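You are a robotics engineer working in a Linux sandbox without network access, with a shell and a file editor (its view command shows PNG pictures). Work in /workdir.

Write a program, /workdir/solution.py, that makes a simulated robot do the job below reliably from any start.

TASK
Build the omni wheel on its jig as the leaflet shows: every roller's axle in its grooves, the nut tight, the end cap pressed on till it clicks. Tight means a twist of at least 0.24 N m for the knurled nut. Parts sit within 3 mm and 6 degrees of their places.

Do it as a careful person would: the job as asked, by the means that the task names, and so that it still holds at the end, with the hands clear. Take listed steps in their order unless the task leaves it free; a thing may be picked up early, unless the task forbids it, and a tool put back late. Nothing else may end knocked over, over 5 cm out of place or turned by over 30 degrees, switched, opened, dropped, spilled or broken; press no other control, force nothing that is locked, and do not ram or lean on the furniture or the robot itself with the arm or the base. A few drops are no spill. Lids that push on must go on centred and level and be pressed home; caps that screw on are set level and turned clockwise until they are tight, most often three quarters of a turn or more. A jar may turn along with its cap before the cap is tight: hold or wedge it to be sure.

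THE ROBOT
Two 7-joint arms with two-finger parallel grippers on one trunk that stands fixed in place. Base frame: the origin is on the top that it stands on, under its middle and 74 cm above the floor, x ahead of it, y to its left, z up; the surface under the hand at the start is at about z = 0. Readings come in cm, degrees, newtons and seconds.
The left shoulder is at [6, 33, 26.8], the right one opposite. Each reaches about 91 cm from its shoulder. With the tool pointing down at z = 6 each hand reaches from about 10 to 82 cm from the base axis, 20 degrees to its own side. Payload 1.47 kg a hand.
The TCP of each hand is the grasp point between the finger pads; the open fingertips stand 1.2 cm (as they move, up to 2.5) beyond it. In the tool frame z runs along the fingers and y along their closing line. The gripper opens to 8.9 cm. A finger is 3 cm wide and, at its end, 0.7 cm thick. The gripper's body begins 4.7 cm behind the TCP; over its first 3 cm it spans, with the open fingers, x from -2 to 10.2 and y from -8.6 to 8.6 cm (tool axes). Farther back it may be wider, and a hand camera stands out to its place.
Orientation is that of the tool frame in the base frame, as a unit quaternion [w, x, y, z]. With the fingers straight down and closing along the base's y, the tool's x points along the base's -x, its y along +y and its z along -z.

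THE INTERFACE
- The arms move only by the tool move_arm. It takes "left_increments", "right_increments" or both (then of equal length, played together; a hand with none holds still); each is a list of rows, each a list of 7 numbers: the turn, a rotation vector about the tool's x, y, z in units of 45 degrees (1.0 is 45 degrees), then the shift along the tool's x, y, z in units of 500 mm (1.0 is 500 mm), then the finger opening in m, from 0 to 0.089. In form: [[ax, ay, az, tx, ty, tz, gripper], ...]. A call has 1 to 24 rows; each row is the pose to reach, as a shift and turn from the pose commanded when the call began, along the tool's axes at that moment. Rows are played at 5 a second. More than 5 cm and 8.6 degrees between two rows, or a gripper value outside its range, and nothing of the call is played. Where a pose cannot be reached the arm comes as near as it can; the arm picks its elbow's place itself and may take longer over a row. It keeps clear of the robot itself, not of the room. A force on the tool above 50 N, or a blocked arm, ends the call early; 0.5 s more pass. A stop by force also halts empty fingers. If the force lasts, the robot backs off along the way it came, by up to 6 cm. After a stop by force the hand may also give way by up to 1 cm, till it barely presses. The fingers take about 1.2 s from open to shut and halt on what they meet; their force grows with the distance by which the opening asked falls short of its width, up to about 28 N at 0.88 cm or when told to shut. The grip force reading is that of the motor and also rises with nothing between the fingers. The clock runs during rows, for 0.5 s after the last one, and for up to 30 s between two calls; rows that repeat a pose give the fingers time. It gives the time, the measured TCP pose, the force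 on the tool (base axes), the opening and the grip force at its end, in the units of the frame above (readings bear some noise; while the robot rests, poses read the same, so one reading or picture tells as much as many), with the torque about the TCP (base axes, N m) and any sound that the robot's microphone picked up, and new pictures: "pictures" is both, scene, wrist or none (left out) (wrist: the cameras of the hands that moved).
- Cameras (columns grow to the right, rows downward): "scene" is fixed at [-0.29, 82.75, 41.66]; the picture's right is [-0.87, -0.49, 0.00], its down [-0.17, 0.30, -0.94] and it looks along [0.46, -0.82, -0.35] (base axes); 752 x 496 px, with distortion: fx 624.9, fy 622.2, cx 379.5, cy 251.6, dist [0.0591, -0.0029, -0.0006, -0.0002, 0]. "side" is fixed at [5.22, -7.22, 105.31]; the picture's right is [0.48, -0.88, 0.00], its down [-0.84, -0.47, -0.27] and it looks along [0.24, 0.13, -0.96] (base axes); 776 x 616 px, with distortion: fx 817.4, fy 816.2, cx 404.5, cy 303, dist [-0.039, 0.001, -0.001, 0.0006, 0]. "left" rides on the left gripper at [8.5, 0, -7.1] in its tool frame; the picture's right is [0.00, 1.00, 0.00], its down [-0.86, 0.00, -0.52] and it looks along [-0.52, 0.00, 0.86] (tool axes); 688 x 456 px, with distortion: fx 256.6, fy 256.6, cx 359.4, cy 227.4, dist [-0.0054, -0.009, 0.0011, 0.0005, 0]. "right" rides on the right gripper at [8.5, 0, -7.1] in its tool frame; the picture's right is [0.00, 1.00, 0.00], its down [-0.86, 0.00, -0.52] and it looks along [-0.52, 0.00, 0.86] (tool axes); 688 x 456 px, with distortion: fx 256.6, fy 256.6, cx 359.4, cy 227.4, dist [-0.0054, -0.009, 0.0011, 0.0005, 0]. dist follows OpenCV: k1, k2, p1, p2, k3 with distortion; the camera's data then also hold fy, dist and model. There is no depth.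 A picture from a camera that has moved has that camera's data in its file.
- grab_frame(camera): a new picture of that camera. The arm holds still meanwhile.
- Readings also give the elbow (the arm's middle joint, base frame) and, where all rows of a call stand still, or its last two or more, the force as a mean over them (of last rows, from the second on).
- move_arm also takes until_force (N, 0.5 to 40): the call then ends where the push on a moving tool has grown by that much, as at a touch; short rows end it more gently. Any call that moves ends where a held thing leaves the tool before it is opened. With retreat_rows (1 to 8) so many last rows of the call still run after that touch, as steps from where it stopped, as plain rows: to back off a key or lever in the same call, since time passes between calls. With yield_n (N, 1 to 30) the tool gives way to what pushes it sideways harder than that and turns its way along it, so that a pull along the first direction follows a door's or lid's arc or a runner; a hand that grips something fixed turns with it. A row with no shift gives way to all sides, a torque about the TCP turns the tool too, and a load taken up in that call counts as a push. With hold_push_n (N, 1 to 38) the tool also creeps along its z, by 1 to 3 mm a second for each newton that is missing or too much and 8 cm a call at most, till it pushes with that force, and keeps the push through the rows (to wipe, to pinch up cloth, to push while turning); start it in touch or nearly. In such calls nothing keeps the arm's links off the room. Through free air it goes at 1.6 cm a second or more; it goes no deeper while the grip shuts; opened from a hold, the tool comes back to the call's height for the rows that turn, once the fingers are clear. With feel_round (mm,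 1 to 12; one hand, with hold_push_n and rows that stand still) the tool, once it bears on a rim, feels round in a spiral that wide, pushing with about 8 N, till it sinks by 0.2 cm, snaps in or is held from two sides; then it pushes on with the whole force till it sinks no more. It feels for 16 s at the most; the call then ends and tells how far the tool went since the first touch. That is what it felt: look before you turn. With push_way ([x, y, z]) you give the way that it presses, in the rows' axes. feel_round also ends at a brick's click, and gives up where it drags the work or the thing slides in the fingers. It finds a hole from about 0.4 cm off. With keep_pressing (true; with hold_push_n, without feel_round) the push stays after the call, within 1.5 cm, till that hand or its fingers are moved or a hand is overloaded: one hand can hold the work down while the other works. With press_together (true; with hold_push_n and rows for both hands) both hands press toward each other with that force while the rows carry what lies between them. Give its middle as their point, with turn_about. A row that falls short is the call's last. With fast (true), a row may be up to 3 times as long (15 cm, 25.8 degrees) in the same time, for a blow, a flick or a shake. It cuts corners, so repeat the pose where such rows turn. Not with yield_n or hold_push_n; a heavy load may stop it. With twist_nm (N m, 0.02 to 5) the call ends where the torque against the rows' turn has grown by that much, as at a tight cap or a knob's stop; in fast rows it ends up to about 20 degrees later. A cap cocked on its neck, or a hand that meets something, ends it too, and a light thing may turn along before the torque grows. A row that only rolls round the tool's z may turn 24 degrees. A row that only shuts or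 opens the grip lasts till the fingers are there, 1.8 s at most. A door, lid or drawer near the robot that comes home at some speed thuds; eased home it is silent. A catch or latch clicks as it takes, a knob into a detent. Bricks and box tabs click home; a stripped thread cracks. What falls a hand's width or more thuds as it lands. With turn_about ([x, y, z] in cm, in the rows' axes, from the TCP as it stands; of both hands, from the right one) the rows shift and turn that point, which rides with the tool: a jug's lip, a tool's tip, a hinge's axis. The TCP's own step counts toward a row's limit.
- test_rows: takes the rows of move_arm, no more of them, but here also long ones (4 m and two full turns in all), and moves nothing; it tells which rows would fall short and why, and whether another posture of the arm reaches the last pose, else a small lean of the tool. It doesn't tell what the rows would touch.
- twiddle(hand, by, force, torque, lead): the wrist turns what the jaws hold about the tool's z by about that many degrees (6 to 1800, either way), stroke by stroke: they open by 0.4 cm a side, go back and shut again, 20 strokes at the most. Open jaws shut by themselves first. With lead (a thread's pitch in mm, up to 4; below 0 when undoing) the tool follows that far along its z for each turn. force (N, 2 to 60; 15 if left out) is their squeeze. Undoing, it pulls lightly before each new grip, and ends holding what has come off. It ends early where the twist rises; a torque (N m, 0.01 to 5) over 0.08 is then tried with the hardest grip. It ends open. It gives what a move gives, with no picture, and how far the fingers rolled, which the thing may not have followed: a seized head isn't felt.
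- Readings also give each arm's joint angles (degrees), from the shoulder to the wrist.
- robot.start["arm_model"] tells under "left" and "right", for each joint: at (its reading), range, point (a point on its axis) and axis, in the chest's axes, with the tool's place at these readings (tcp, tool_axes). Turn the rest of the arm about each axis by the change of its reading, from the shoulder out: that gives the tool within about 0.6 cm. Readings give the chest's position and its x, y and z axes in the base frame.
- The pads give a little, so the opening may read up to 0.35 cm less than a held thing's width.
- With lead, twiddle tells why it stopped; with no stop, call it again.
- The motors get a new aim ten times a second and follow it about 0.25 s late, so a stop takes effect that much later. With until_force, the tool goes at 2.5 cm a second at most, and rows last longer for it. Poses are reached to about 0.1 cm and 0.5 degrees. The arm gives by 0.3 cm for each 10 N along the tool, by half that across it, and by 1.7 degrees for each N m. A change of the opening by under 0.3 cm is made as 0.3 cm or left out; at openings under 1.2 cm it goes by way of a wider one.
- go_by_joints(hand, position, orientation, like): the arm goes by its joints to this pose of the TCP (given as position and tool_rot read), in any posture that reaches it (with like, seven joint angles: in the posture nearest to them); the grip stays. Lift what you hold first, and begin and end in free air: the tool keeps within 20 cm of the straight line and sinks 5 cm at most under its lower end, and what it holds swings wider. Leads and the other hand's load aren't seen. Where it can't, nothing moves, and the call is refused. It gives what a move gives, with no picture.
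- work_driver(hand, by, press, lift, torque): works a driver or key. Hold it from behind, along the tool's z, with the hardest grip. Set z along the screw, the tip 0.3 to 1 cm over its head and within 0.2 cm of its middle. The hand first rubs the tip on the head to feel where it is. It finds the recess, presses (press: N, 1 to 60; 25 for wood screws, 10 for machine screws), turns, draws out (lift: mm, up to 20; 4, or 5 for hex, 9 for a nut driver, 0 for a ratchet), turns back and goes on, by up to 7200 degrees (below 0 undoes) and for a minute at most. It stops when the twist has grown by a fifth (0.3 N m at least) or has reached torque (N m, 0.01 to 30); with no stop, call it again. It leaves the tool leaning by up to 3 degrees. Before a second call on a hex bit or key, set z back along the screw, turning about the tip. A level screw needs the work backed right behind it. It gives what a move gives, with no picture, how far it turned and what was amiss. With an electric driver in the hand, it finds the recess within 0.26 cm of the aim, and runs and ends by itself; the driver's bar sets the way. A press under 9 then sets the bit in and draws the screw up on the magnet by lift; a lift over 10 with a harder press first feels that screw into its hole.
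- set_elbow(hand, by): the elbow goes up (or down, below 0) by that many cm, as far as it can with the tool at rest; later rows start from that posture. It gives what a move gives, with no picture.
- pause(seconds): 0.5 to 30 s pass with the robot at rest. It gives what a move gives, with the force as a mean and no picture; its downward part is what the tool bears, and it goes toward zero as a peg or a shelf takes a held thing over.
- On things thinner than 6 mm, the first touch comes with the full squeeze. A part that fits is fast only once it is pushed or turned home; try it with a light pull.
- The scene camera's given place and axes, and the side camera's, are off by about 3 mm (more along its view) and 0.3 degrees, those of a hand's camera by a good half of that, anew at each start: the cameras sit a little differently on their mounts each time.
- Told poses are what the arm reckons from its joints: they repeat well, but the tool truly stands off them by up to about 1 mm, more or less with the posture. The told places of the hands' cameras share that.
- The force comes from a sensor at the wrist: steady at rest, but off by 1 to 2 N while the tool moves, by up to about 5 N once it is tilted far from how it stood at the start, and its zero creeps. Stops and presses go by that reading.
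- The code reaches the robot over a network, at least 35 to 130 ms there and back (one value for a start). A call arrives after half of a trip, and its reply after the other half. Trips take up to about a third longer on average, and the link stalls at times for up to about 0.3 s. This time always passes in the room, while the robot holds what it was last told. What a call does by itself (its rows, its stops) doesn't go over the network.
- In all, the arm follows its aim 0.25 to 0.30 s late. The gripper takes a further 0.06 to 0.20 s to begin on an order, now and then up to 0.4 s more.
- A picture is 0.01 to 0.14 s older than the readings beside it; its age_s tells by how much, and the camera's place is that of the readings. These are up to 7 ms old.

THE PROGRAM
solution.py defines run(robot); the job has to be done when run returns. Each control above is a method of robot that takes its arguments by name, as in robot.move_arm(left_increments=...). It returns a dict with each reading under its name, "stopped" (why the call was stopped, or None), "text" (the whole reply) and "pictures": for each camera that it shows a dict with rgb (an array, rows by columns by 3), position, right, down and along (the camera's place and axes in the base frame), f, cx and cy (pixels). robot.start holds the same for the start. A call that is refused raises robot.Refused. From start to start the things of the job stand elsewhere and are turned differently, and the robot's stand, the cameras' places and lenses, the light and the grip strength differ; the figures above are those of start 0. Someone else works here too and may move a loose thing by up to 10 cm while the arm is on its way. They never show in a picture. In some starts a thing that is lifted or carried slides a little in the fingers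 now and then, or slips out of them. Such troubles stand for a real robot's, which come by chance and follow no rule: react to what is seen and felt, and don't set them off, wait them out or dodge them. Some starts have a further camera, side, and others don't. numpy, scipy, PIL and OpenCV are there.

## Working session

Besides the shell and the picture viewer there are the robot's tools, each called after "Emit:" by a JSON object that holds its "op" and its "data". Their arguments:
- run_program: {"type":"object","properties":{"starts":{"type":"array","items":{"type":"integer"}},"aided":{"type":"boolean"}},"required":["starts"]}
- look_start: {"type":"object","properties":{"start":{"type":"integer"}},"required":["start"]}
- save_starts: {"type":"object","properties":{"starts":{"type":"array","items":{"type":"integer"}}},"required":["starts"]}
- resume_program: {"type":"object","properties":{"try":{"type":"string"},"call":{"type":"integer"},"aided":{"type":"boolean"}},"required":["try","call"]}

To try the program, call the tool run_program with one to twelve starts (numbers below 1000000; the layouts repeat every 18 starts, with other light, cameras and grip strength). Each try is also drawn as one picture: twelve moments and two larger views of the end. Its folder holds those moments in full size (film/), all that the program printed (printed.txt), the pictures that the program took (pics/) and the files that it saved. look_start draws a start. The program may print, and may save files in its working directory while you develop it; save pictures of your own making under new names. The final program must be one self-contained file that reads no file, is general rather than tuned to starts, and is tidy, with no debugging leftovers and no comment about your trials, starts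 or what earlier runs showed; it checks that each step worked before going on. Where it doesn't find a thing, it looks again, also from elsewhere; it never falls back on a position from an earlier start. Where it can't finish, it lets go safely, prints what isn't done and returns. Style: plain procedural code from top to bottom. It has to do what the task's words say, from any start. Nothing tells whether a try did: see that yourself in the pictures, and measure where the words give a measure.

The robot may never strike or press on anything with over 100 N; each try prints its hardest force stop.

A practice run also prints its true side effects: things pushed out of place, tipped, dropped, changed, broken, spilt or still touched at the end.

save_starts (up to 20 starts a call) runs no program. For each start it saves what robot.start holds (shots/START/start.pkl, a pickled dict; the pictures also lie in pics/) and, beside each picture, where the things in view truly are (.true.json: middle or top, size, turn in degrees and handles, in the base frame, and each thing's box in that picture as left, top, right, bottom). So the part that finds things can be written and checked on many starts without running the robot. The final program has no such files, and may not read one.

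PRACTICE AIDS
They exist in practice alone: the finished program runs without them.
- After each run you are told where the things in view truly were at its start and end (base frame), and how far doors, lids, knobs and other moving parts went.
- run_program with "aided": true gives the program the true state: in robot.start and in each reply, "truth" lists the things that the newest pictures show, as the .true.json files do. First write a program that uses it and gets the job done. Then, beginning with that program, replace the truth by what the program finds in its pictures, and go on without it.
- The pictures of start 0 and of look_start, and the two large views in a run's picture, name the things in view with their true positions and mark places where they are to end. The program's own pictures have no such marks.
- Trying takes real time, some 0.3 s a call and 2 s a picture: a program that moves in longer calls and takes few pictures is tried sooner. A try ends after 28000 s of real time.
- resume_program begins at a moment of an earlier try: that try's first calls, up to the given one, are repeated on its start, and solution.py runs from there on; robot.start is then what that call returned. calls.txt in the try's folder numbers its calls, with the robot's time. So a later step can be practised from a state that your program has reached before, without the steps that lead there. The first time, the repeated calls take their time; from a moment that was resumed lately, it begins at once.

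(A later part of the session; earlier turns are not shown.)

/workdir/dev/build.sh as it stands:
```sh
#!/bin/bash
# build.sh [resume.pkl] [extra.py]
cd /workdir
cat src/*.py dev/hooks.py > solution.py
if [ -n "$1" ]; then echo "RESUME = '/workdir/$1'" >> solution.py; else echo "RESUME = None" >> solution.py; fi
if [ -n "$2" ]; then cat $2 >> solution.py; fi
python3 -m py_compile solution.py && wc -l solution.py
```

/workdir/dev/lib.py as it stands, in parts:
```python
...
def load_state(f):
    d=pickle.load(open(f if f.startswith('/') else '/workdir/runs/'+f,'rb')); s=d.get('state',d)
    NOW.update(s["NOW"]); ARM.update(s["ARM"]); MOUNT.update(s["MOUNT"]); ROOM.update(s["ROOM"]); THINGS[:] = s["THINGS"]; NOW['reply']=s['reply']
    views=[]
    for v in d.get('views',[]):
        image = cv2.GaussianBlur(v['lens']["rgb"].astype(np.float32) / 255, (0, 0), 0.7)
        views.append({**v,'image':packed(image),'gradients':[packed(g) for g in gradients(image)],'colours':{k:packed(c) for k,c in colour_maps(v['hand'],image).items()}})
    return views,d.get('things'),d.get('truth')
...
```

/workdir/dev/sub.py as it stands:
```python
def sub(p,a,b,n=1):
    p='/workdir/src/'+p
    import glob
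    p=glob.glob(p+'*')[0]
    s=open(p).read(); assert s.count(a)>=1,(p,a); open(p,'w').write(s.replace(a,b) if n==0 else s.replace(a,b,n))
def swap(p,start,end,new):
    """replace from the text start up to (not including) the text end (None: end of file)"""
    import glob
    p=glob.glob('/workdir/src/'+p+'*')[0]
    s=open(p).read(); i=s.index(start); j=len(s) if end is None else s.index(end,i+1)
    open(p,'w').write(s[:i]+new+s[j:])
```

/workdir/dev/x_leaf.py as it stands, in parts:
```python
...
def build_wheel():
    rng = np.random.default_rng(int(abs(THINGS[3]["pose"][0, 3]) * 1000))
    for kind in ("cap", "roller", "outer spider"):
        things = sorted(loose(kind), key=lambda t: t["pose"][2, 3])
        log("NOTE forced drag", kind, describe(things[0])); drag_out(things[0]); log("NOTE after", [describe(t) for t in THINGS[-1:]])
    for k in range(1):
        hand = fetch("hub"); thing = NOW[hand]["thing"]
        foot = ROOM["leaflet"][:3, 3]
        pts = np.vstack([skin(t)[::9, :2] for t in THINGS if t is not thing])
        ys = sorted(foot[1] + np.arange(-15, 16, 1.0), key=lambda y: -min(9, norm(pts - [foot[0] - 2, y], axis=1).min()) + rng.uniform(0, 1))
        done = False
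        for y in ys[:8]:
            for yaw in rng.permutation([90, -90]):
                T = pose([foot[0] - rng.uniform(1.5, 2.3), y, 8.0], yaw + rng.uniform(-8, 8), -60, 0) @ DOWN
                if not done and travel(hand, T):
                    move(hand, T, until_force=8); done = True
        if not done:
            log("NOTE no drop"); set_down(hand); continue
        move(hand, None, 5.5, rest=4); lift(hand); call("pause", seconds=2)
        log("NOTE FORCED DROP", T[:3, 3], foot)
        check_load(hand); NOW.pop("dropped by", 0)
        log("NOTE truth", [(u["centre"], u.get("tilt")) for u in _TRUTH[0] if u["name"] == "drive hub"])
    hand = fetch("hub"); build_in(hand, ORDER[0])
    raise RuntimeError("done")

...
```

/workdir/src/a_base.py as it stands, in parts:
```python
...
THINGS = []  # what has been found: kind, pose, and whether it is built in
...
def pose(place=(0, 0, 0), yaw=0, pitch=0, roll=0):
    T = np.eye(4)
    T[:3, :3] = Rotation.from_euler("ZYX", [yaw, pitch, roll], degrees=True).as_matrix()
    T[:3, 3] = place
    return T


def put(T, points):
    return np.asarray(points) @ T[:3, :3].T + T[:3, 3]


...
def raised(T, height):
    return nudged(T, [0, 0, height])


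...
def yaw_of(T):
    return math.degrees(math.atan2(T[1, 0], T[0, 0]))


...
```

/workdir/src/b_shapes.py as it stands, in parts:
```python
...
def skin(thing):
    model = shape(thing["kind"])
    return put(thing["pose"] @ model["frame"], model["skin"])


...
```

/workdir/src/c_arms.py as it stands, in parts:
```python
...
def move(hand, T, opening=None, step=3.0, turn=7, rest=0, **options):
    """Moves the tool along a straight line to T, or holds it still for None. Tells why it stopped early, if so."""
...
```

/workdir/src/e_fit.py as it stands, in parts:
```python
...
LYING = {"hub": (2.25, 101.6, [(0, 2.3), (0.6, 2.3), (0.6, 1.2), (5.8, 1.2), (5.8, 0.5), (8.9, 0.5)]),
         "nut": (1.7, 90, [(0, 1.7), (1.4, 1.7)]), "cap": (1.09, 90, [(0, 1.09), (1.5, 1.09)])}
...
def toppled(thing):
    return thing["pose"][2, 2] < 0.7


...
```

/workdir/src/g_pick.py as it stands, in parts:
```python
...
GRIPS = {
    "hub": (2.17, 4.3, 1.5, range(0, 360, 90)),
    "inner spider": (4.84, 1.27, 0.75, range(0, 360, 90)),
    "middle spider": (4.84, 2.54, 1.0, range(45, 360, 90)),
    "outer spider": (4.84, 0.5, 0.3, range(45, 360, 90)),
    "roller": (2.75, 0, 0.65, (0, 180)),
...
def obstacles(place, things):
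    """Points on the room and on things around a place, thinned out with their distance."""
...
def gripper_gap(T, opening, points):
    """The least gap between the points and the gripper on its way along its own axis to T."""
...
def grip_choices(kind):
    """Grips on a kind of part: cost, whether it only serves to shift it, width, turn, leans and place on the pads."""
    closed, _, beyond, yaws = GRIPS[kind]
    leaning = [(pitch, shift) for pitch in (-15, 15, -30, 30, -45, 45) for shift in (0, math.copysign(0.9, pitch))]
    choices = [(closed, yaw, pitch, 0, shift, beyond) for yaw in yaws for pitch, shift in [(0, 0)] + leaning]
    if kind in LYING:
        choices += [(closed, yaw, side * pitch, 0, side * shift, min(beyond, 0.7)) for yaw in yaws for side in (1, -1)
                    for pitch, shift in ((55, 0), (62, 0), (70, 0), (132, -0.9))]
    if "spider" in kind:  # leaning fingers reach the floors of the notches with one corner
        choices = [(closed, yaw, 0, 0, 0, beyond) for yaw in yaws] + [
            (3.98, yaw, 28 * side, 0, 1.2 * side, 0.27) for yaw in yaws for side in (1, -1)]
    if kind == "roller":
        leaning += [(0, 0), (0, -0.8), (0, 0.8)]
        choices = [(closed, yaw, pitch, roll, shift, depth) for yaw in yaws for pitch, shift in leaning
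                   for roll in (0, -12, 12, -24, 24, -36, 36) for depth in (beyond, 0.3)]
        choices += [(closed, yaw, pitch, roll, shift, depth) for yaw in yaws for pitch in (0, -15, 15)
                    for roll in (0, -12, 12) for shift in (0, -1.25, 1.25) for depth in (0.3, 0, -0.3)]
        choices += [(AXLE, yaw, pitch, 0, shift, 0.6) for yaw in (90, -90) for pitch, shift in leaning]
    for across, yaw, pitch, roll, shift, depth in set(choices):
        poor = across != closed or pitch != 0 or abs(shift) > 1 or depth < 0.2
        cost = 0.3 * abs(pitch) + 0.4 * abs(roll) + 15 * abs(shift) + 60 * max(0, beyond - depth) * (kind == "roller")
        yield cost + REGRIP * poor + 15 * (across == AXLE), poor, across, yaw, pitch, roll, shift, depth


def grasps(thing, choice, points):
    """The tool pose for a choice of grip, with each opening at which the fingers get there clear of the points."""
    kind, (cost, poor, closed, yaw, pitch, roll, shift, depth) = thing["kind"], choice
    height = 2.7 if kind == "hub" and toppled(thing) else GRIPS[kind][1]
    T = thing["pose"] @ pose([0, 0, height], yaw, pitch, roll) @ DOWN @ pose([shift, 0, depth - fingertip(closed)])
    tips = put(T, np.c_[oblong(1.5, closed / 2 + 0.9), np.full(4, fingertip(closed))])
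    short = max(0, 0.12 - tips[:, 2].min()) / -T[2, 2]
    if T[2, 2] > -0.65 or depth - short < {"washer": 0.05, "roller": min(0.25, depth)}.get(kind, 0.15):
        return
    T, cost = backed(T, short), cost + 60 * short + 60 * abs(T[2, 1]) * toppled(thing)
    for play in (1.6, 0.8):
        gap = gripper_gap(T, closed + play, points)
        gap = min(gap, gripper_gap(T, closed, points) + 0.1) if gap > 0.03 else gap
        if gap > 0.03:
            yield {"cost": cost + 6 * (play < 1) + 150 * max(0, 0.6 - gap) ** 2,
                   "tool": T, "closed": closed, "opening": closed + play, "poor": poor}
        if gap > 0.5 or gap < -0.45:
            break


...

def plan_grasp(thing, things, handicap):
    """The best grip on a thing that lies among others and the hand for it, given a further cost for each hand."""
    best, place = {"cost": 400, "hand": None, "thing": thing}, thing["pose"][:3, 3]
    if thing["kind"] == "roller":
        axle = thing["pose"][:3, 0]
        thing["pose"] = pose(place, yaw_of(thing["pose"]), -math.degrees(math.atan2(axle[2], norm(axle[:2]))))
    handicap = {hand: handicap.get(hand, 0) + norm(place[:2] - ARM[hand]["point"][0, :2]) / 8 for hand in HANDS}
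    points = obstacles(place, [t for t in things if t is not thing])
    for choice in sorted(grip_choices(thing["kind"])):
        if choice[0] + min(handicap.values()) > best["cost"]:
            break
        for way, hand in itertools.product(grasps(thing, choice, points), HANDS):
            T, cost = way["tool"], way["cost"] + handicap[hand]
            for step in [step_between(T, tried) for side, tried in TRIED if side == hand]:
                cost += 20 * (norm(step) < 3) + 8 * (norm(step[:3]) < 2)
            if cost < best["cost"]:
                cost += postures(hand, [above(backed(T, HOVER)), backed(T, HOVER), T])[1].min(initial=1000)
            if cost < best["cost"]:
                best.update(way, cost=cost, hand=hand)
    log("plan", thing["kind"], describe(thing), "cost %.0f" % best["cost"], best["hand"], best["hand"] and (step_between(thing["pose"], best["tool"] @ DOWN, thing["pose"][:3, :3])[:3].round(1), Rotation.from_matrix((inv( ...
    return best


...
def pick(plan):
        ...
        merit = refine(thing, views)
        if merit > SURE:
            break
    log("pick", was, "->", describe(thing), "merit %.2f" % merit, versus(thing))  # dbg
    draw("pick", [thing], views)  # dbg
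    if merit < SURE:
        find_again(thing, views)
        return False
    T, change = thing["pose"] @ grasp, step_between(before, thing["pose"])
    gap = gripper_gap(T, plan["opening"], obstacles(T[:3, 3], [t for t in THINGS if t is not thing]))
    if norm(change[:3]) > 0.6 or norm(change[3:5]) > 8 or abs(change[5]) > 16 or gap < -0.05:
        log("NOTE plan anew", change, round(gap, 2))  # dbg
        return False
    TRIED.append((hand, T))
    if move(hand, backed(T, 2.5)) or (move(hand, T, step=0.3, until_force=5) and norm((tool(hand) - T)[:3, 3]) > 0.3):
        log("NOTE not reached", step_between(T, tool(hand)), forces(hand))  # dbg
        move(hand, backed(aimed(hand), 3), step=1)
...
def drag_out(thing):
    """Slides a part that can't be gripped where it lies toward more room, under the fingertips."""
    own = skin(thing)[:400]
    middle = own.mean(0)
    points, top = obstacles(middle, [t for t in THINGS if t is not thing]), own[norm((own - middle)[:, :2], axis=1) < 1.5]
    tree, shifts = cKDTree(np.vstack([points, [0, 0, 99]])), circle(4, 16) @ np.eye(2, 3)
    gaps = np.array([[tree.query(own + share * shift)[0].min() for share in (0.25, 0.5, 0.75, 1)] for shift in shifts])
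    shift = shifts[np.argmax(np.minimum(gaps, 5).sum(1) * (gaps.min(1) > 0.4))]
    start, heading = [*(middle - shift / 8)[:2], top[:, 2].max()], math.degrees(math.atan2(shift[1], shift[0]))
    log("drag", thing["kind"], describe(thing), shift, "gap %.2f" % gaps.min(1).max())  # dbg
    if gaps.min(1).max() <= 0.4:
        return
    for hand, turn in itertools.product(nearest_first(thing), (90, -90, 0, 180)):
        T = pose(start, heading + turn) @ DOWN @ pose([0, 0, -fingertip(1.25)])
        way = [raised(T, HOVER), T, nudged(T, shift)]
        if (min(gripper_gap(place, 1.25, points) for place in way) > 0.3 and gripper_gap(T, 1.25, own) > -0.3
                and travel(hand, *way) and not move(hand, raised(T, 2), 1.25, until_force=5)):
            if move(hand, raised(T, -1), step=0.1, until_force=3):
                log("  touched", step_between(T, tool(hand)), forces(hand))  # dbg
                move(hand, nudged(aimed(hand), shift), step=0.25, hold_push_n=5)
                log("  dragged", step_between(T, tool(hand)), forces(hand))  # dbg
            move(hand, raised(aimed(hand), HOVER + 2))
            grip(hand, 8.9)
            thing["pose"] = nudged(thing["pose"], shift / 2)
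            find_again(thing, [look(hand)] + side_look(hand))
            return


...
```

Emit:
{"op": "run_program", "data": {"starts": [0,2,5,6], "aided": true}}

```text
start 0: the program ran to its end; ended at 560 s after 248 calls; force stops 0; side effects: none; picture: runs/042_start0/film.png
truly, at the start (base frame, cm): drive hub middle [40.3, 11.0, 4.5], turned -108.0 degrees; inner spider middle [15.8, -6.8, 0.8], turned -14.0 degrees; middle spider middle [40.5, -10.9, 1.5], turned -90.0 degrees; outer spider middle [32.1, -28.8, 0.5], turned -17.0 degrees; clamp washer middle [43.6, 19.7, 1.2], turned -107.0 degrees; roller middle [24.8, 35.6, 2.0], turned -95.0 degrees; roller middle [22.8, 18.2, 1.5], turned 19.0 degrees; roller middle [5.7, 13.7, 1.4], turned 14.0 degrees; roller middle [45.3, 1.1, 1.4], turned 1.0 degrees; roller middle [31.8, 12.9, 1.4], turned 98.0 degrees; roller middle [35.5, 27.9, 2.0], turned -93.0 degrees; roller middle [35.2, 23.3, 2.0], turned -93.0 degrees; roller middle [20.7, 3.6, 1.4], turned 70.0 degrees; knurled nut middle [49.8, 32.0, 0.7], turned -73.0 degrees; end cap middle [31.4, -6.0, 0.8], turned -104.0 degrees; washer rest middle [43.6, 19.7, 0.9], turned -107.0 degrees
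truly, at the end (base frame, cm): drive hub middle [29.0, 5.5, 7.3], turned 0.0 degrees; inner spider middle [15.8, -6.8, 0.8], turned -14.0 degrees; middle spider middle [40.5, -10.9, 1.5], turned -90.0 degrees; outer spider middle [36.0, -28.8, 0.5], turned -18.0 degrees; clamp washer middle [15.0, 6.0, 0.2], turned 163.0 degrees; roller middle [24.8, 35.6, 2.0], turned -95.0 degrees; roller middle [23.4, 17.3, 1.4], turned 20.0 degrees; roller middle [5.7, 13.7, 1.4], turned 14.0 degrees; roller middle [45.3, 1.1, 1.4], turned 1.0 degrees; roller middle [30.8, -18.1, 1.4], turned 90.0 degrees; roller middle [35.5, 27.9, 2.0], turned -93.0 degrees; roller middle [35.2, 23.3, 2.0], turned -93.0 degrees; roller middle [26.8, -12.1, 1.4], turned 89.0 degrees; knurled nut middle [49.8, 32.0, 0.7], turned -73.0 degrees; end cap middle [28.0, -5.9, 0.8], turned -104.0 degrees; roller holder middle [35.3, 25.6, 1.1], turned -93.0 degrees
The hub has slipped out of the fingers; looking for it.
Stopped: done
Not built in: inner spider, roller, roller, roller, roller, middle spider, roller, roller, roller, roller, outer spider, washer, nut, cap

start 2: the program ran to its end; ended at 520 s after 245 calls; force stops 0; side effects: none; picture: runs/042_start2/film.png
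truly, at the start (base frame, cm): drive hub middle [12.4, 20.0, 4.5], turned -24.0 degrees; inner spider middle [16.0, -11.0, 0.8], turned -34.0 degrees; middle spider middle [40.5, -9.5, 1.5], turned -90.0 degrees; outer spider middle [24.8, -33.1, 0.5], turned -27.0 degrees; clamp washer middle [42.6, 22.9, 1.2], turned -81.0 degrees; roller middle [33.7, 2.5, 2.2], turned 106.0 degrees; roller middle [42.8, 10.9, 1.4], turned -169.0 degrees; roller middle [15.7, 12.5, 1.4], turned 72.0 degrees; roller middle [22.0, 21.7, 2.0], turned -87.0 degrees; roller middle [38.1, 14.1, 1.4], turned 58.0 degrees; roller middle [34.8, 30.3, 2.0], turned -98.0 degrees; roller middle [25.4, 9.8, 2.2], turned 147.0 degrees; roller middle [33.6, 21.2, 2.0], turned -98.0 degrees; knurled nut middle [43.0, 35.2, 0.7], turned -97.0 degrees; end cap middle [39.7, 2.6, 0.8], turned -81.0 degrees; leaflet middle [58.4, 5.5, 13.3], turned -90.0 degrees
truly, at the end (base frame, cm): drive hub middle [29.0, 5.5, 7.3], turned -180.0 degrees; inner spider middle [16.0, -11.0, 0.8], turned -34.0 degrees; middle spider middle [40.5, -9.5, 1.5], turned -90.0 degrees; outer spider middle [28.7, -33.2, 0.5], turned -28.0 degrees; clamp washer middle [42.6, 22.9, 1.2], turned -81.0 degrees; roller middle [28.8, -9.0, 1.4], turned 90.0 degrees; roller middle [43.6, 9.9, 1.4], turned -179.0 degrees; roller middle [15.7, 12.5, 1.4], turned 72.0 degrees; roller middle [22.0, 21.7, 2.0], turned -87.0 degrees; roller middle [38.1, 14.1, 1.4], turned 58.0 degrees; roller middle [34.8, 30.3, 2.0], turned -98.0 degrees; roller middle [29.9, -15.7, 1.4], turned 91.0 degrees; roller middle [33.6, 21.2, 2.0], turned -98.0 degrees; knurled nut middle [43.0, 35.2, 0.7], turned -97.0 degrees; end cap middle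 [43.3, 2.6, 0.8], turned -81.0 degrees; roller holder middle [34.5, 28.0, 1.1], turned -98.0 degrees
The hub has slipped out of the fingers; looking for it.
Stopped: done
Not built in: inner spider, roller, roller, roller, roller, middle spider, roller, roller, roller, roller, outer spider, washer, nut, cap

start 5: the program ran to its end; ended at 448 s after 193 calls; force stops 0; side effects: none; picture: runs/042_start5/film.png
truly, at the start (base frame, cm): drive hub middle [16.4, 4.0, 4.5], turned -76.0 degrees; inner spider middle [20.1, -14.0, 0.8], turned 168.0 degrees; middle spider middle [39.1, -13.6, 1.5], turned -93.0 degrees; outer spider middle [34.1, -35.3, 0.5], turned -95.0 degrees; clamp washer middle [43.7, 21.6, 1.2], turned -121.0 degrees; roller middle [26.2, 35.9, 2.0], turned -100.0 degrees; roller middle [25.4, 31.4, 2.0], turned -100.0 degrees; roller middle [39.5, 10.7, 1.4], turned 15.0 degrees; roller middle [16.3, 12.1, 1.4], turned -127.0 degrees; roller middle [34.5, 32.9, 2.0], turned -90.0 degrees; roller middle [12.0, 22.8, 1.4], turned 169.0 degrees; roller middle [29.3, -2.4, 1.4], turned 150.0 degrees; roller middle [40.8, -0.7, 1.4], turned 95.0 degrees; knurled nut middle [48.2, 33.1, 0.7], turned -54.0 degrees; end cap middle [19.8, -1.7, 0.8], turned -17.0 degrees; leaflet middle [58.4, 5.5, 13.3], turned -90.0 degrees
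truly, at the end (base frame, cm): drive hub middle [29.0, 5.5, 7.3], turned 89.0 degrees; inner spider middle [20.1, -14.0, 0.8], turned 168.0 degrees; middle spider middle [39.1, -13.6, 1.5], turned -93.0 degrees; outer spider middle [37.8, -35.4, 0.5], turned -95.0 degrees; clamp washer middle [43.7, 21.6, 1.2], turned -121.0 degrees; roller middle [26.2, 35.9, 2.0], turned -100.0 degrees; roller middle [25.4, 31.4, 2.0], turned -100.0 degrees; roller middle [37.6, 10.0, 1.4], turned 58.0 degrees; roller middle [16.3, 12.1, 1.4], turned -127.0 degrees; roller middle [34.5, 32.9, 2.0], turned -90.0 degrees; roller middle [12.0, 22.8, 1.4], turned 169.0 degrees; roller middle [32.1, -21.7, 1.4], turned -90.0 degrees; roller middle [40.8, -0.7, 1.4], turned 95.0 degrees; knurled nut middle [48.2, 33.1, 0.7], turned -54.0 degrees; end cap middle [16.6, -3.0, 0.8], turned -17.0 degrees; roller holder middle [34.5, 26.0, 1.1], turned -90.0 degrees
The hub has slipped out of the fingers; looking for it.
Stopped: done
Not built in: inner spider, roller, roller, roller, roller, middle spider, roller, roller, roller, roller, outer spider, washer, nut, cap

start 6: the program ran to its end; ended at 664 s after 247 calls; force stops 0; side effects: none; picture: runs/042_start6/film.png
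truly, at the start (base frame, cm): drive hub middle [41.3, -7.1, 4.5], turned 114.0 degrees; inner spider middle [10.4, -18.4, 0.8], turned -94.0 degrees; middle spider middle [36.2, -20.0, 1.5], turned -110.0 degrees; outer spider middle [32.7, -45.6, 0.5], turned -10.0 degrees; clamp washer middle [44.8, 13.5, 1.2], turned -78.0 degrees; roller middle [12.0, -4.5, 1.4], turned 140.0 degrees; roller middle [24.5, 18.3, 2.0], turned -90.0 degrees; roller middle [36.8, 1.4, 1.4], turned -15.0 degrees; roller middle [25.5, -9.0, 2.2], turned 95.0 degrees; roller middle [33.2, 23.7, 2.0], turned -87.0 degrees; roller middle [14.4, 17.8, 1.4], turned -78.0 degrees; roller middle [33.6, 14.5, 2.0], turned -87.0 degrees; roller middle [14.5, 3.0, 1.4], turned -66.0 degrees; knurled nut middle [42.4, -0.3, 0.7], turned -176.0 degrees; end cap middle [30.7, 2.8, 0.8], turned -69.0 degrees; roller holder middle [33.5, 16.8, 1.1], turned -87.0 degrees
truly, at the end (base frame, cm): drive hub middle [47.4, -3.8, 1.5], turned 170.0 degrees; inner spider middle [10.4, -18.4, 0.8], turned -94.0 degrees; middle spider middle [36.2, -20.0, 1.5], turned -110.0 degrees; outer spider middle [36.6, -45.6, 0.5], turned -10.0 degrees; clamp washer middle [44.8, 13.5, 1.2], turned -78.0 degrees; roller middle [12.0, -4.5, 1.4], turned 140.0 degrees; roller middle [24.5, 18.3, 2.0], turned -90.0 degrees; roller middle [38.2, 3.0, 1.4], turned -10.0 degrees; roller middle [43.9, 6.0, 1.4], turned 90.0 degrees; roller middle [33.2, 23.7, 2.0], turned -87.0 degrees; roller middle [14.4, 17.8, 1.4], turned -78.0 degrees; roller middle [33.6, 14.5, 2.0], turned -87.0 degrees; roller middle [14.5, 3.0, 1.4], turned -66.0 degrees; knurled nut middle [42.4, -0.3, 0.7], turned -176.0 degrees; end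 cap middle [33.3, 5.2, 0.8], turned -69.0 degrees; roller holder middle [33.5, 16.8, 1.1], turned -87.0 degrees
The hub has slipped out of the fingers; looking for it.
```

```bash
cd /workdir; for s in 0 2 5 6; do echo == $s; grep -E "FORCED|accept hub|NOTE|drag|touched|LOST|pick|gripped|set down|plan hub" runs/042_start$s/log.txt | awk 'f||/FORCED/{f=1;print}' | sed 's/array//g; s/  */ /g' | cut -c1-170 | head -32; done; grep -E "drag|touched" runs/042_start0/log.txt | head -12 | cut -c1-170
```

```text
== 0
[140 t329 r346] NOTE FORCED DROP [47.07 7.4 8. ] [48.8 6.4 0. ]
[140 t329 r346] LOST hub (46.83 10.41 19.90 y96.7 t120.2)
[148 t345 r394] accept hub (42.48 8.40 2.26 y-43.7 t101.6) 0.56
[148 t345 r394] NOTE truth [([43.7, 12.4, 1.5], 102)]
[148 t345 r394] plan hub (42.48 8.40 2.26 y-43.7 t101.6) cost 400 None None
[152 t380 r410] pick (43.60 19.70 1.00 y0.0 t0.0) -> (43.65 19.72 1.00 y0.0 t0.0) merit 0.93 | true-est [-0.05 -0.02 -0. ] dyaw -17.0 tilt 0
[155 t386 r413] gripped F [-0.1, 0.2, -0.1] M [-0.02, -0.02, -0.01] w 3.80 27.5 [ 0.02 0. -0.07 -0. 0. 0.11]
[162 t401 r424] set down [ 0.05 -0.03 0.42 -0.27 0.09 0.07] F [-0.2, 0.0, 0.2] M [0.02, -0.03, 0.0] w 3.80
[165 t405 r426] plan hub (42.48 8.40 2.26 y-43.7 t101.6) cost 400 None None
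[165 t405 r426] drag hub (42.48 8.40 2.26 y-43.7 t101.6) [-2.83 -2.83 0. ] gap 1.77
[176 t428 r439] LOST hub (41.07 6.99 2.26 y-43.7 t101.6)
[176 t428 r451] accept hub (42.23 8.22 2.21 y-53.8 t101.3) 0.71
[176 t428 r451] plan hub (42.23 8.22 2.21 y-53.8 t101.3) cost 118 left (([-2.1, -0. , 3.5]), ([ -0., -70., 0.]), 3.77, 'POOR')
[183 t446 r462] pick (42.23 8.22 2.21 y-53.8 t101.3) -> (41.85 8.49 2.23 y-129.9 t101.4) merit 0.55 | true-est [ 0.16 -0.19 0.16] dyaw 18.9 tilt 102
[183 t446 r462] NOTE plan anew [-0.38 0.27 0.03 7.55 19. -4.84] 1.2
[183 t446 r463] plan hub (41.85 8.49 2.23 y-129.9 t101.4) cost 77 left (([-1.7, 0. , 3.3]), ([ -0., -70., 0.]), 3.77, 'POOR')
[190 t457 r471] pick (41.85 8.49 2.23 y-129.9 t101.4) -> (42.10 8.44 2.34 y-78.7 t101.8) merit 0.52 | true-est [-0.1 -0.14 0.08] dyaw -32.3 tilt 102
[190 t457 r471] NOTE plan anew [ 0.24 -0.04 0.11 -4.6 -10.16 2.03] 1.94
[190 t457 r471] plan hub (42.10 8.44 2.34 y-78.7 t101.8) cost 77 left (([-1.7, -0. , 3.3]), ([ 0., -70., 0.]), 3.77, 'POOR')
[197 t467 r479] pick (42.10 8.44 2.34 y-78.7 t101.8) -> (42.03 8.49 2.39 y-95.1 t101.7) merit 0.60 | true-est [-0.05 -0.18 0.03] dyaw -15.9 tilt 102
[200 t473 r482] gripped F [0.4, -0.3, 0.8] M [0.03, -0.05, 0.02] w 2.21 25.6 [-0.01 -0.01 -0.03 -0.13 -0.18 -0.01]
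[208 t493 r499] set down [-0.04 0.07 0.1 0.21 0.26 0.01] F [-0.6, 1.0, 0.2] M [-0.08, -0.02, -0.04] w 2.21
[211 t497 r502] plan hub (43.00 9.00 0.00 y90.0 t0.0) cost 8 left (([0. , 0. , 5.3]), ([0., 0., 0.]), 3.77, '')
[218 t505 r509] pick (43.00 9.00 0.00 y90.0 t0.0) -> (43.26 8.04 0.35 y90.8 t14.2) merit 0.23 | true-est [ 0.02 -1.04 -0.24] dyaw -3.8 tilt 0
[218 t505 r509] LOST hub (43.26 8.04 0.35 y90.8 t14.2)
[218 t505 r518] accept hub (43.25 8.15 0.00 y-3.0 t0.0) 0.58
[218 t505 r519] plan hub (43.25 8.15 0.00 y-3.0 t0.0) cost 6 left (([0. , 0. , 5.3]), ([90., 0., 0.]), 3.77, '')
[225 t523 r530] pick (43.25 8.15 0.00 y-3.0 t0.0) -> (43.25 8.19 0.00 y-2.7 t0.0) merit 0.56 | true-est [-0.05 -0.09 -0.03] dyaw -0.3 tilt 0
[228 t529 r534] gripped F [-0.5, 0.4, 0.5] M [-0.03, -0.03, 0.0] w 2.21 24.5 [ 0.03 0.04 0.05 -0.08 0.08 0.11]
== 2
[156 t363 r359] NOTE FORCED DROP [46.85 -0.2 8. ] [48.6 5.8 0. ]
[156 t363 r359] LOST hub (46.76 16.78 20.01 y82.3 t119.9)
[163 t373 r395] accept hub (46.23 15.25 2.26 y-71.4 t101.4) 0.56
[163 t373 r395] NOTE truth [([46.8, 19.5, 1.5], 102)]
[163 t373 r395] plan hub (46.23 15.25 2.26 y-71.4 t101.4) cost 159 left (([-1.1, -0. , 0.5]), ([-180., -48., -180.]), 3.77, 'POOR')
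[169 t397 r408] pick (46.23 15.25 2.26 y-71.4 t101.4) -> (46.18 14.86 2.49 y-81.2 t100.7) merit 0.62 | true-est [ 0.26 0.2 -0.15] dyaw 7.2 tilt 102
[171 t401 r410] NOTE not reached [-0.14 -1.26 2.07 0.07 0.01 0.15] F [0.1, -0.1, 1.4] M [0.0, 0.05, 0.02] w 3.79
[172 t402 r411] plan hub (46.18 14.86 2.49 y-81.2 t100.7) cost 98 left (([-1.7, -0. , 3.3]), ([ -0., -70., 0.]), 2.97, 'POOR')
[179 t411 r419] pick (46.18 14.86 2.49 y-81.2 t100.7) -> (45.91 14.96 2.43 y-100.3 t99.9) merit 0.52 | true-est [ 0.18 0.41 -0.15] dyaw 35.3 tilt 102
[179 t411 r419] NOTE plan anew [-0.27 0.1 -0.06 1.1 2.82 -3.65] -0.2
[179 t411 r419] plan hub (45.91 14.96 2.43 y-100.3 t99.9) cost 120 right (([-0.8, 0. , 0.8]), ([-180., -48., -180.]), 2.97, 'POOR')
[187 t424 r429] pick (45.91 14.96 2.43 y-100.3 t99.9) -> (46.00 14.91 2.49 y-62.1 t99.1) merit 0.63 | true-est [ 0.16 0.45 -0.27] dyaw -2.9 tilt 102
[189 t428 r431] NOTE not reached [-0.11 -1.09 2.49 0.41 -0.34 -0.01] F [-0.7, -0.8, 0.8] M [0.08, -0.01, 0.02] w 2.95
[190 t430 r432] plan hub (46.00 14.91 2.49 y-62.1 t99.1) cost 95 left (([-1.7, -0. , 3.3]), ([ -0., -70., 0.]), 2.97, 'POOR')
[198 t441 r443] pick (46.00 14.91 2.49 y-62.1 t99.1) -> (46.27 15.35 2.49 y-83.3 t99.7) merit 0.39 | true-est [ 0.19 1.11 -0.22] dyaw 20.3 tilt 102
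[201 t448 r447] gripped F [-0.6, 0.0, 0.1] M [-0.02, -0.04, 0.01] w 2.21 26.0 [ 0.02 0.07 0.03 -0.23 0.04 0.11]
[208 t468 r465] set down [ 0.03 -0.05 -0.35 0.16 0.09 0.11] F [0.0, -0.2, -0.2] M [0.05, 0.06, -0.04] w 2.21
[211 t472 r467] plan hub (16.00 0.00 0.00 y180.0 t0.0) cost 8 right (([0. , 0. , 5.3]), ([-90., 0., 0.]), 3.77, '')
[219 t483 r475] pick (16.00 0.00 0.00 y180.0 t0.0) -> (16.20 -0.26 0.00 y180.0 t0.0) merit 0.72 | true-est [-0. -0.04 -0.03] dyaw 1.0 tilt 0
[222 t489 r478] gripped F [-0.6, -1.0, 0.1] M [0.14, -0.03, 0.01] w 2.21 24.5 [ 0. 0.04 -0.02 0.08 -0.08 0.08]
== 5
[119 t286 r304] NOTE FORCED DROP [46.78 10.6 8. ] [48.6 5.6 0. ]
[119 t286 r304] LOST hub (46.75 14.55 19.95 y-82.8 t119.9)
[128 t304 r336] accept hub (46.59 15.69 2.28 y68.0 t101.3) 0.52
[128 t304 r336] NOTE truth [([46.8, 11.4, 1.5], 102)]
[128 t304 r336] plan hub (46.59 15.69 2.28 y68.0 t101.3) cost 400 None None
[128 t304 r336] drag hub (46.59 15.69 2.28 y68.0 t101.3) [-3.7 1.53 0. ] gap 0.88
[132 t345 r353] touched [ 0.02 0. 1.39 0.03 0.16 -0.34] F [0.2, -0.8, 0.9] M [0.13, 0.04, 0.0] w 1.20
[133 t348 r355] dragged [-3.61 1.46 1.19 -0.1 -0.06 -0.18] F [-0.9, -1.6, 4.6] M [0.15, 0.06, 0.02] w 1.25
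[139 t355 r360] LOST hub (44.75 16.46 2.28 y68.0 t101.3)
[139 t355 r375] accept hub (43.94 17.02 2.29 y114.3 t100.6) 0.80
[139 t355 r376] plan hub (43.94 17.02 2.29 y114.3 t100.6) cost 78 left (([-1.7, 0. , 3.3]), ([ 0., -70., -0.]), 3.77, 'POOR')
[146 t370 r388] pick (43.94 17.02 2.29 y114.3 t100.6) -> (43.98 17.10 2.31 y112.7 t101.0) merit 0.64 | true-est [-0.1 0.02 0.06] dyaw -2.7 tilt 102
[149 t377 r391] gripped F [0.0, -1.9, 1.3] M [0.17, 0.0, -0.01] w 2.20 20.9 [ 0.03 0.01 -0.03 -0.11 -0.1 -0.09]
[156 t394 r407] set down [-0.02 0.01 0.16 0.02 0.11 -0.2 ] F [-0.5, -2.1, 2.0] M [0.14, -0.03, -0.06] w 2.20
[159 t398 r410] plan hub (15.00 6.00 0.00 y90.0 t0.0) cost 9 left (([0. , 0. , 5.3]), ([0., 0., 0.]), 3.77, '')
[163 t403 r414] pick (15.00 6.00 0.00 y90.0 t0.0) -> (15.12 6.19 0.00 y98.3 t0.0) merit 0.35 | true-est [ 0.08 -0.89 -0.03] dyaw -5.3 tilt 0
[163 t403 r414] LOST hub (15.12 6.19 0.00 y98.3 t0.0)
[163 t403 r418] accept hub (15.21 5.24 0.00 y4.6 t0.0) 0.66
[163 t403 r418] plan hub (15.21 5.24 0.00 y4.6 t0.0) cost 7 left (([-0. , -0. , 5.3]), ([90., 0., 0.]), 3.77, '')
[170 t414 r425] pick (15.21 5.24 0.00 y4.6 t0.0) -> (15.23 5.23 0.00 y2.0 t0.0) merit 0.69 | true-est [-0.03 0.07 -0.03] dyaw 1.0 tilt 0
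[173 t420 r428] gripped F [0.4, -0.4, 0.3] M [0.07, 0.09, -0.01] w 2.20 19.8 [ 0.02 0.05 -0.05 0. -0.16 -0.02]
== 6
[126 t315 r334] NOTE FORCED DROP [ 47.06 -14.6 8. ] [48.6 -4.6 0. ]
[126 t315 r334] LOST hub (46.53 -9.62 19.96 y87.3 t119.9)
[177 t473 r666] accept hub (46.11 -9.74 2.21 y-107.0 t101.8) 0.60
[177 t473 r666] NOTE truth [([47.2, -5.6, 1.5], 102)]
[177 t473 r666] plan hub (46.11 -9.74 2.21 y-107.0 t101.8) cost 166 right (([-1. , 0. , 0.6]), ([-180., -48., -180.]), 3.77, 'POOR')
[183 t507 r682] pick (46.11 -9.74 2.21 y-107.0 t101.8) -> (46.24 -9.80 2.32 y-95.2 t101.8) merit 0.55 | true-est [ 0.1 -0.15 0.11] dyaw -3.8 tilt 102
[185 t511 r684] NOTE not reached [-0.27 -1.22 2.42 0.08 -0.09 0.07] F [0.2, 0.5, 0.6] M [-0.04, 0.04, 0.02] w 3.76
[186 t513 r685] plan hub (46.24 -9.80 2.32 y-95.2 t101.8) cost 163 left (([-0.9, -0. , 0.7]), ([180., -48., 180.]), 3.77, 'POOR')
[194 t524 r693] pick (46.24 -9.80 2.32 y-95.2 t101.8) -> (46.19 -9.64 2.58 y-91.3 t101.0) merit 0.62 | true-est [ 0.25 0.36 -0.21] dyaw -8.7 tilt 102
[196 t527 r694] NOTE not reached [-0.21 -1.22 1.99 -0.08 -0.17 -0.36] F [0.7, 0.0, -0.2] M [-0.02, 0.07, 0.06] w 4.39
[197 t529 r695] plan hub (46.19 -9.64 2.58 y-91.3 t101.0) cost 152 left (([-0.8, -0. , 0.8]), ([ -0., 48., 180.]), 3.77, 'POOR')
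[201 t536 r700] pick (46.19 -9.64 2.58 y-91.3 t101.0) -> (46.14 -9.40 2.54 y-115.0 t101.4) merit 0.55 | true-est [ 0.14 0.53 -0.14] dyaw 17.0 tilt 102
[203 t540 r702] NOTE not reached [-0.08 -1.48 2.38 -0.17 -0.39 -0.44] F [0.3, -0.4, 1.8] M [-0.03, 0.1, 0.06] w 3.79
[204 t541 r703] plan hub (46.14 -9.40 2.54 y-115.0 t101.4) cost 168 right (([-0.8, -0. , 0.8]), ([180., -48., 180.]), 2.97, 'POOR')
[212 t552 r711] pick (46.14 -9.40 2.54 y-115.0 t101.4) -> (46.20 -9.14 2.54 y-84.1 t100.5) merit 0.59 | true-est [ 0.12 0.44 -0.22] dyaw -13.9 tilt 102
[214 t555 r712] NOTE not reached [-0.21 -1.36 2.61 0.48 -0.4 0.14] F [1.0, 0.6, 1.8] M [0.02, -0.07, -0.01] w 2.95
[47 t99 r194] NOTE forced drag cap (31.40 -5.96 0.00 y0.0 t0.0)
[47 t99 r194] drag cap (31.40 -5.96 0.00 y0.0 t0.0) [-4.  0.  0.] gap 4.04
[51 t143 r212]   touched [-0.01  0.04 -0.01  0.    0.16  0.  ] F [-0.1, 0.1, 0.5] M [-0.02, 0.04, 0.0] w 1.20
[52 t147 r214]   dragged [-3.8   0.09 -0.04  0.24 -0.24 -0.16] F [1.8, 0.1, 5.5] M [0.0, -0.12, 0.0] w 1.25
[58 t153 r221] NOTE forced drag roller (22.83 18.21 1.27 y113.9 t13.7)
[58 t153 r222] drag roller (22.83 18.21 1.27 y113.9 t13.7) [ 1.53 -3.7   0.  ] gap 0.65
[63 t174 r232]   touched [ 0.04  0.01  0.03  0.06  0.1  -0.23] F [-0.2, 0.2, 0.4] M [-0.01, -0.01, 0.0] w 1.25
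[64 t178 r234]   dragged [ 1.57 -3.71 -0.45  0.06  0.1  -0.23] F [0.4, 0.4, 3.6] M [0.03, -0.03, -0.01] w 1.25
[70 t184 r241] NOTE forced drag outer spider (32.11 -28.77 0.00 y72.9 t0.0)
[70 t184 r241] drag outer spider (32.11 -28.77 0.00 y72.9 t0.0) [4. 0. 0.] gap 105.40
[75 t203 r250]   touched [ 0.03 -0.01 -0.01  0.    0.16  0.08] F [-0.3, 0.1, 0.7] M [0.01, -0.05, 0.01] w 1.25
[76 t207 r254]   dragged [ 4.01 -0.04 -0.03  0.    0.16  0.  ] F [-2.1, -0.1, 4.2] M [0.0, -0.08, 0.02] w 1.20
```

```bash
cd /workdir; cat > /tmp/w9.py <<'E'
exec(open('/workdir/dev/lib.py').read())
for kind in LYING:
    t={'kind':kind,'pose':pose([30,0,LYING[kind][0]],0,LYING[kind][1])}
    far=np.array([[0,0,90.]])
    for ch in sorted(grip_choices(kind)):
        for way in grasps(t,ch,far):
            if abs(way['tool'][2,1])<0.3: print(kind,np.round(ch,1),'tool z',way['tool'][:3,2].round(2),'x',way['tool'][2,0].round(2),'own gap %.2f'%gripper_gap(way['tool'],way['opening'],skin(t)))
E
python3 /tmp/w9.py; grep -h -A4 "plan.*48\.," runs/03[5-8]_*/log.txt runs/040*/log.txt | grep -E "plan|gripped|not reached" | sed 's/array//g; s/  */ /g' | cut -c1-140 | head -30
```

```text
hub [ 56.5   1.    2.2   0.  -55.    0.    0.    0.7] tool z [-0.73  0.   -0.69] x 0.73 own gap 0.55
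hub [ 56.5   1.    2.2 180.   55.    0.    0.    0.7] tool z [-0.73 -0.   -0.69] x -0.73 own gap 0.55
hub [ 58.6   1.    2.2   0.  -62.    0.    0.    0.7] tool z [-0.64  0.   -0.77] x 0.64 own gap 0.52
hub [ 58.6   1.    2.2 180.   62.    0.    0.    0.7] tool z [-0.64 -0.   -0.77] x -0.64 own gap 0.52
hub [ 61.    1.    2.2   0.  -70.    0.    0.    0.7] tool z [-0.52  0.   -0.85] x 0.52 own gap 0.51
hub [ 61.    1.    2.2 180.   70.    0.    0.    0.7] tool z [-0.52 -0.   -0.85] x -0.52 own gap 0.51
hub [  93.1    1.     2.2    0.  -132.     0.     0.9    0.7] tool z [ 0.51  0.   -0.86] x -0.51 own gap -0.41
hub [ 93.1   1.    2.2 180.  132.    0.   -0.9   0.7] tool z [ 0.51 -0.   -0.86] x 0.51 own gap -0.41
nut [ 58.6   1.    3.5  15.  -62.    0.    0.    0.4] tool z [-0.47  0.23 -0.85] x 0.45 own gap 0.82
nut [ 58.6   1.    3.5 165.   62.    0.    0.    0.4] tool z [-0.47 -0.23 -0.85] x -0.45 own gap 0.82
nut [ 58.6   1.    3.5 195.   62.    0.    0.    0.4] tool z [-0.47  0.23 -0.85] x -0.45 own gap 0.82
nut [ 58.6   1.    3.5 345.  -62.    0.    0.    0.4] tool z [-0.47 -0.23 -0.85] x 0.45 own gap 0.82
nut [ 61.    1.    3.5  15.  -70.    0.    0.    0.4] tool z [-0.34  0.24 -0.91] x 0.33 own gap 0.82
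nut [ 61.    1.    3.5 165.   70.    0.    0.    0.4] tool z [-0.34 -0.24 -0.91] x -0.33 own gap 0.82
nut [ 61.    1.    3.5 195.   70.    0.    0.    0.4] tool z [-0.34  0.24 -0.91] x -0.33 own gap 0.82
nut [ 61.    1.    3.5 345.  -70.    0.    0.    0.4] tool z [-0.34 -0.24 -0.91] x 0.33 own gap 0.82
cap [ 58.6   1.    2.2   0.  -62.    0.    0.    0.4] tool z [-0.47  0.   -0.88] x 0.47 own gap 0.82
cap [ 58.6   1.    2.2 180.   62.    0.    0.    0.4] tool z [-0.47 -0.   -0.88] x -0.47 own gap 0.82
cap [ 61.    1.    2.2   0.  -70.    0.    0.    0.4] tool z [-0.34  0.   -0.94] x 0.34 own gap 0.82
cap [ 61.    1.    2.2 180.   70.    0.    0.    0.4] tool z [-0.34 -0.   -0.94] x -0.34 own gap 0.82
[162 t397 r550] plan hub (45.22 7.96 2.35 y149.6 t100.1) cost 137 left (([-1. , -0. , 0.6]), ([ -0., 48., 180.]), 3.77, 'POOR')
[171 t434 r572] NOTE not reached [-0.18 1.2 2.33 -0.42 -0.16 -0.07] F [1.6, 0.9, 2.3] M [-0.08, 0.19, -0.09] w 3.77
[172 t435 r574] plan hub (45.21 7.97 2.35 y147.4 t101.4) cost 141 right (([-1.1, 0. , 0.5]), ([ -0., 48., 180.]), 3.77, 'POOR')
[241 t639 r903] plan hub (46.89 7.17 3.41 y49.8 t109.1) cost 144 right (([-0.8, 0. , 0.8]), ([-180., -48., -180.]), 2.97, 'POOR')
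```

```bash
cd /workdir; cat > /tmp/ed.py <<'E'
exec(open('dev/sub.py').read())
sub('g_', '''                    for pitch, shift in ((55, 0), (62, 0), (70, 0), (132, -0.9))]''', '''                    for pitch, shift in [(55, 0), (62, 0), (70, 0)] + [(132, -0.9)] * (kind != "hub")]''')
sub('g_', '''    height = 2.7 if kind == "hub" and toppled(thing) else GRIPS[kind][1]
''', '''    lying_hub = kind == "hub" and toppled(thing)
    height = 2.7 if lying_hub else GRIPS[kind][1]
''')
sub('g_', '''    for play in (1.6, 0.8):''', '''    for play in [1.9] if lying_hub else [1.6, 0.8]:''')
sub('g_', '''    if thing["kind"] == "roller":
        axle = thing["pose"][:3, 0]
        thing["pose"] = pose(place, yaw_of(thing["pose"]), -math.degrees(math.atan2(axle[2], norm(axle[:2]))))
''', '''    ignore_roll(thing)
''')
sub('g_', '''def plan_grasp(''', '''def ignore_roll(thing):
    """A part on its side rolls into line with the fingers as they shut, so only the way of its axis counts."""
    roller = thing["kind"] == "roller"
    x, y, z = thing["pose"][:3, 0 if roller else 2]
    if roller or (thing["kind"] == "hub" and toppled(thing)):
        heading, rise = np.degrees([math.atan2(y, x), math.atan2(z, math.hypot(x, y))])
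        thing["pose"] = pose(thing["pose"][:3, 3], heading, 90 * (not roller) - rise)


def plan_grasp(''')
sub('g_', '''    T, change = thing["pose"] @ grasp, step_between''', '''    ignore_roll(thing)
    T, change = thing["pose"] @ grasp, step_between''')
sub('g_', '''    own = skin(thing)[:400]
    middle = own.mean(0)
    points, top = obstacles(middle, [t for t in THINGS if t is not thing]), own[norm((own - middle)[:, :2], axis=1) < 1.5]
''', '''    own = skin(thing)[:400]
    middle = (own.min(0) + own.max(0)) / 2
    points, top = obstacles(middle, [t for t in THINGS if t is not thing]), norm((own - middle)[:, :2], axis=1) < 1.6
''')
sub('g_', 'top[:, 2].max()]', 'own[top, 2].max()]')
sub('g_', 'if move(hand, raised(T, -1), step=0.1, until_force=3):', 'if move(hand, raised(T, -1.5), step=0.1, until_force=3):')
E
python3 /tmp/ed.py; cat > /tmp/w4.py <<'E'
exec(open('/workdir/dev/lib.py').read())
views,_,truth=load_state('038_start144/d113_search.pkl')
for place,heading in (([45.4,8,2.25],-70),([43,8,2.25],-90),([42,8,2.25],-120),([38,-30,2.25],10)):
    t={'kind':'hub','pose':pose(place,heading,101.6)@pose(yaw=33)}; ax=t['pose'][:3,2].copy()
    plan_grasp(t,THINGS,{}); print(ax,t['pose'][:3,2])
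    own=skin(t)[:400]; middle=(own.min(0)+own.max(0))/2; top=norm((own - middle)[:, :2], axis=1) < 1.6
    print('   ',put(inv(t['pose']),middle),own[top,2].max())
t={'kind':'roller','pose':pose([38,-30,1.4],20,12,30)}; print(t['pose'][:3,0]); plan_grasp(t,THINGS,{}); print(t['pose'][:3,0])
E
python3 /tmp/w4.py
```

```text
plan hub (45.40 8.00 2.25 y110.0 t101.6) cost 400 None None
[ 0.34 -0.92 -0.2 ] [ 0.34 -0.92 -0.2 ]
    [-0.68 -0.64  3.63] 2.7410102704936277
plan hub (43.00 8.00 2.25 y90.0 t101.6) cost 400 None None
[ 0.   -0.98 -0.2 ] [ 0.   -0.98 -0.2 ]
    [-0.78  0.    4.13] 2.5640616998851784
plan hub (42.00 8.00 2.25 y60.0 t101.6) cost 72 left (array([-1.7,  0. ,  3.3]), array([180.,  70.,   0.]), 4.07, 'POOR')
[-0.49 -0.85 -0.2 ] [-0.49 -0.85 -0.2 ]
    [-0.65  0.62  3.47] 2.7410102704936268
plan hub (38.00 -30.00 2.25 y-170.0 t101.6) cost 69 right (array([-1.7,  0. ,  3.3]), array([180.,  70.,   0.]), 4.07, 'POOR')
[ 0.96  0.17 -0.2 ] [ 0.96  0.17 -0.2 ]
    [-0.74 -0.65  3.92] 2.6525359851894033
[ 0.92  0.33 -0.21]
plan roller (38.00 -30.00 1.40 y20.0 t-12.0) cost 52 right (array([-0. ,  0. ,  2.2]), array([180.,   0.,   0.]), 4.35, '')
[ 0.92  0.33 -0.21]
```

```bash
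cd /workdir; python3 - <<'E'
s=open('dev/x_leaf.py').read()
a=s.index('    for kind in ("cap", "roller"'); b=s.index('    for k in range(1):')
s=s[:a]+s[b:]
open('dev/x_leaf.py','w').write(s)
E
dev/build.sh "" dev/x_leaf.py; cp -r src /tmp/src_bak7
```

```text
1949 solution.py
```

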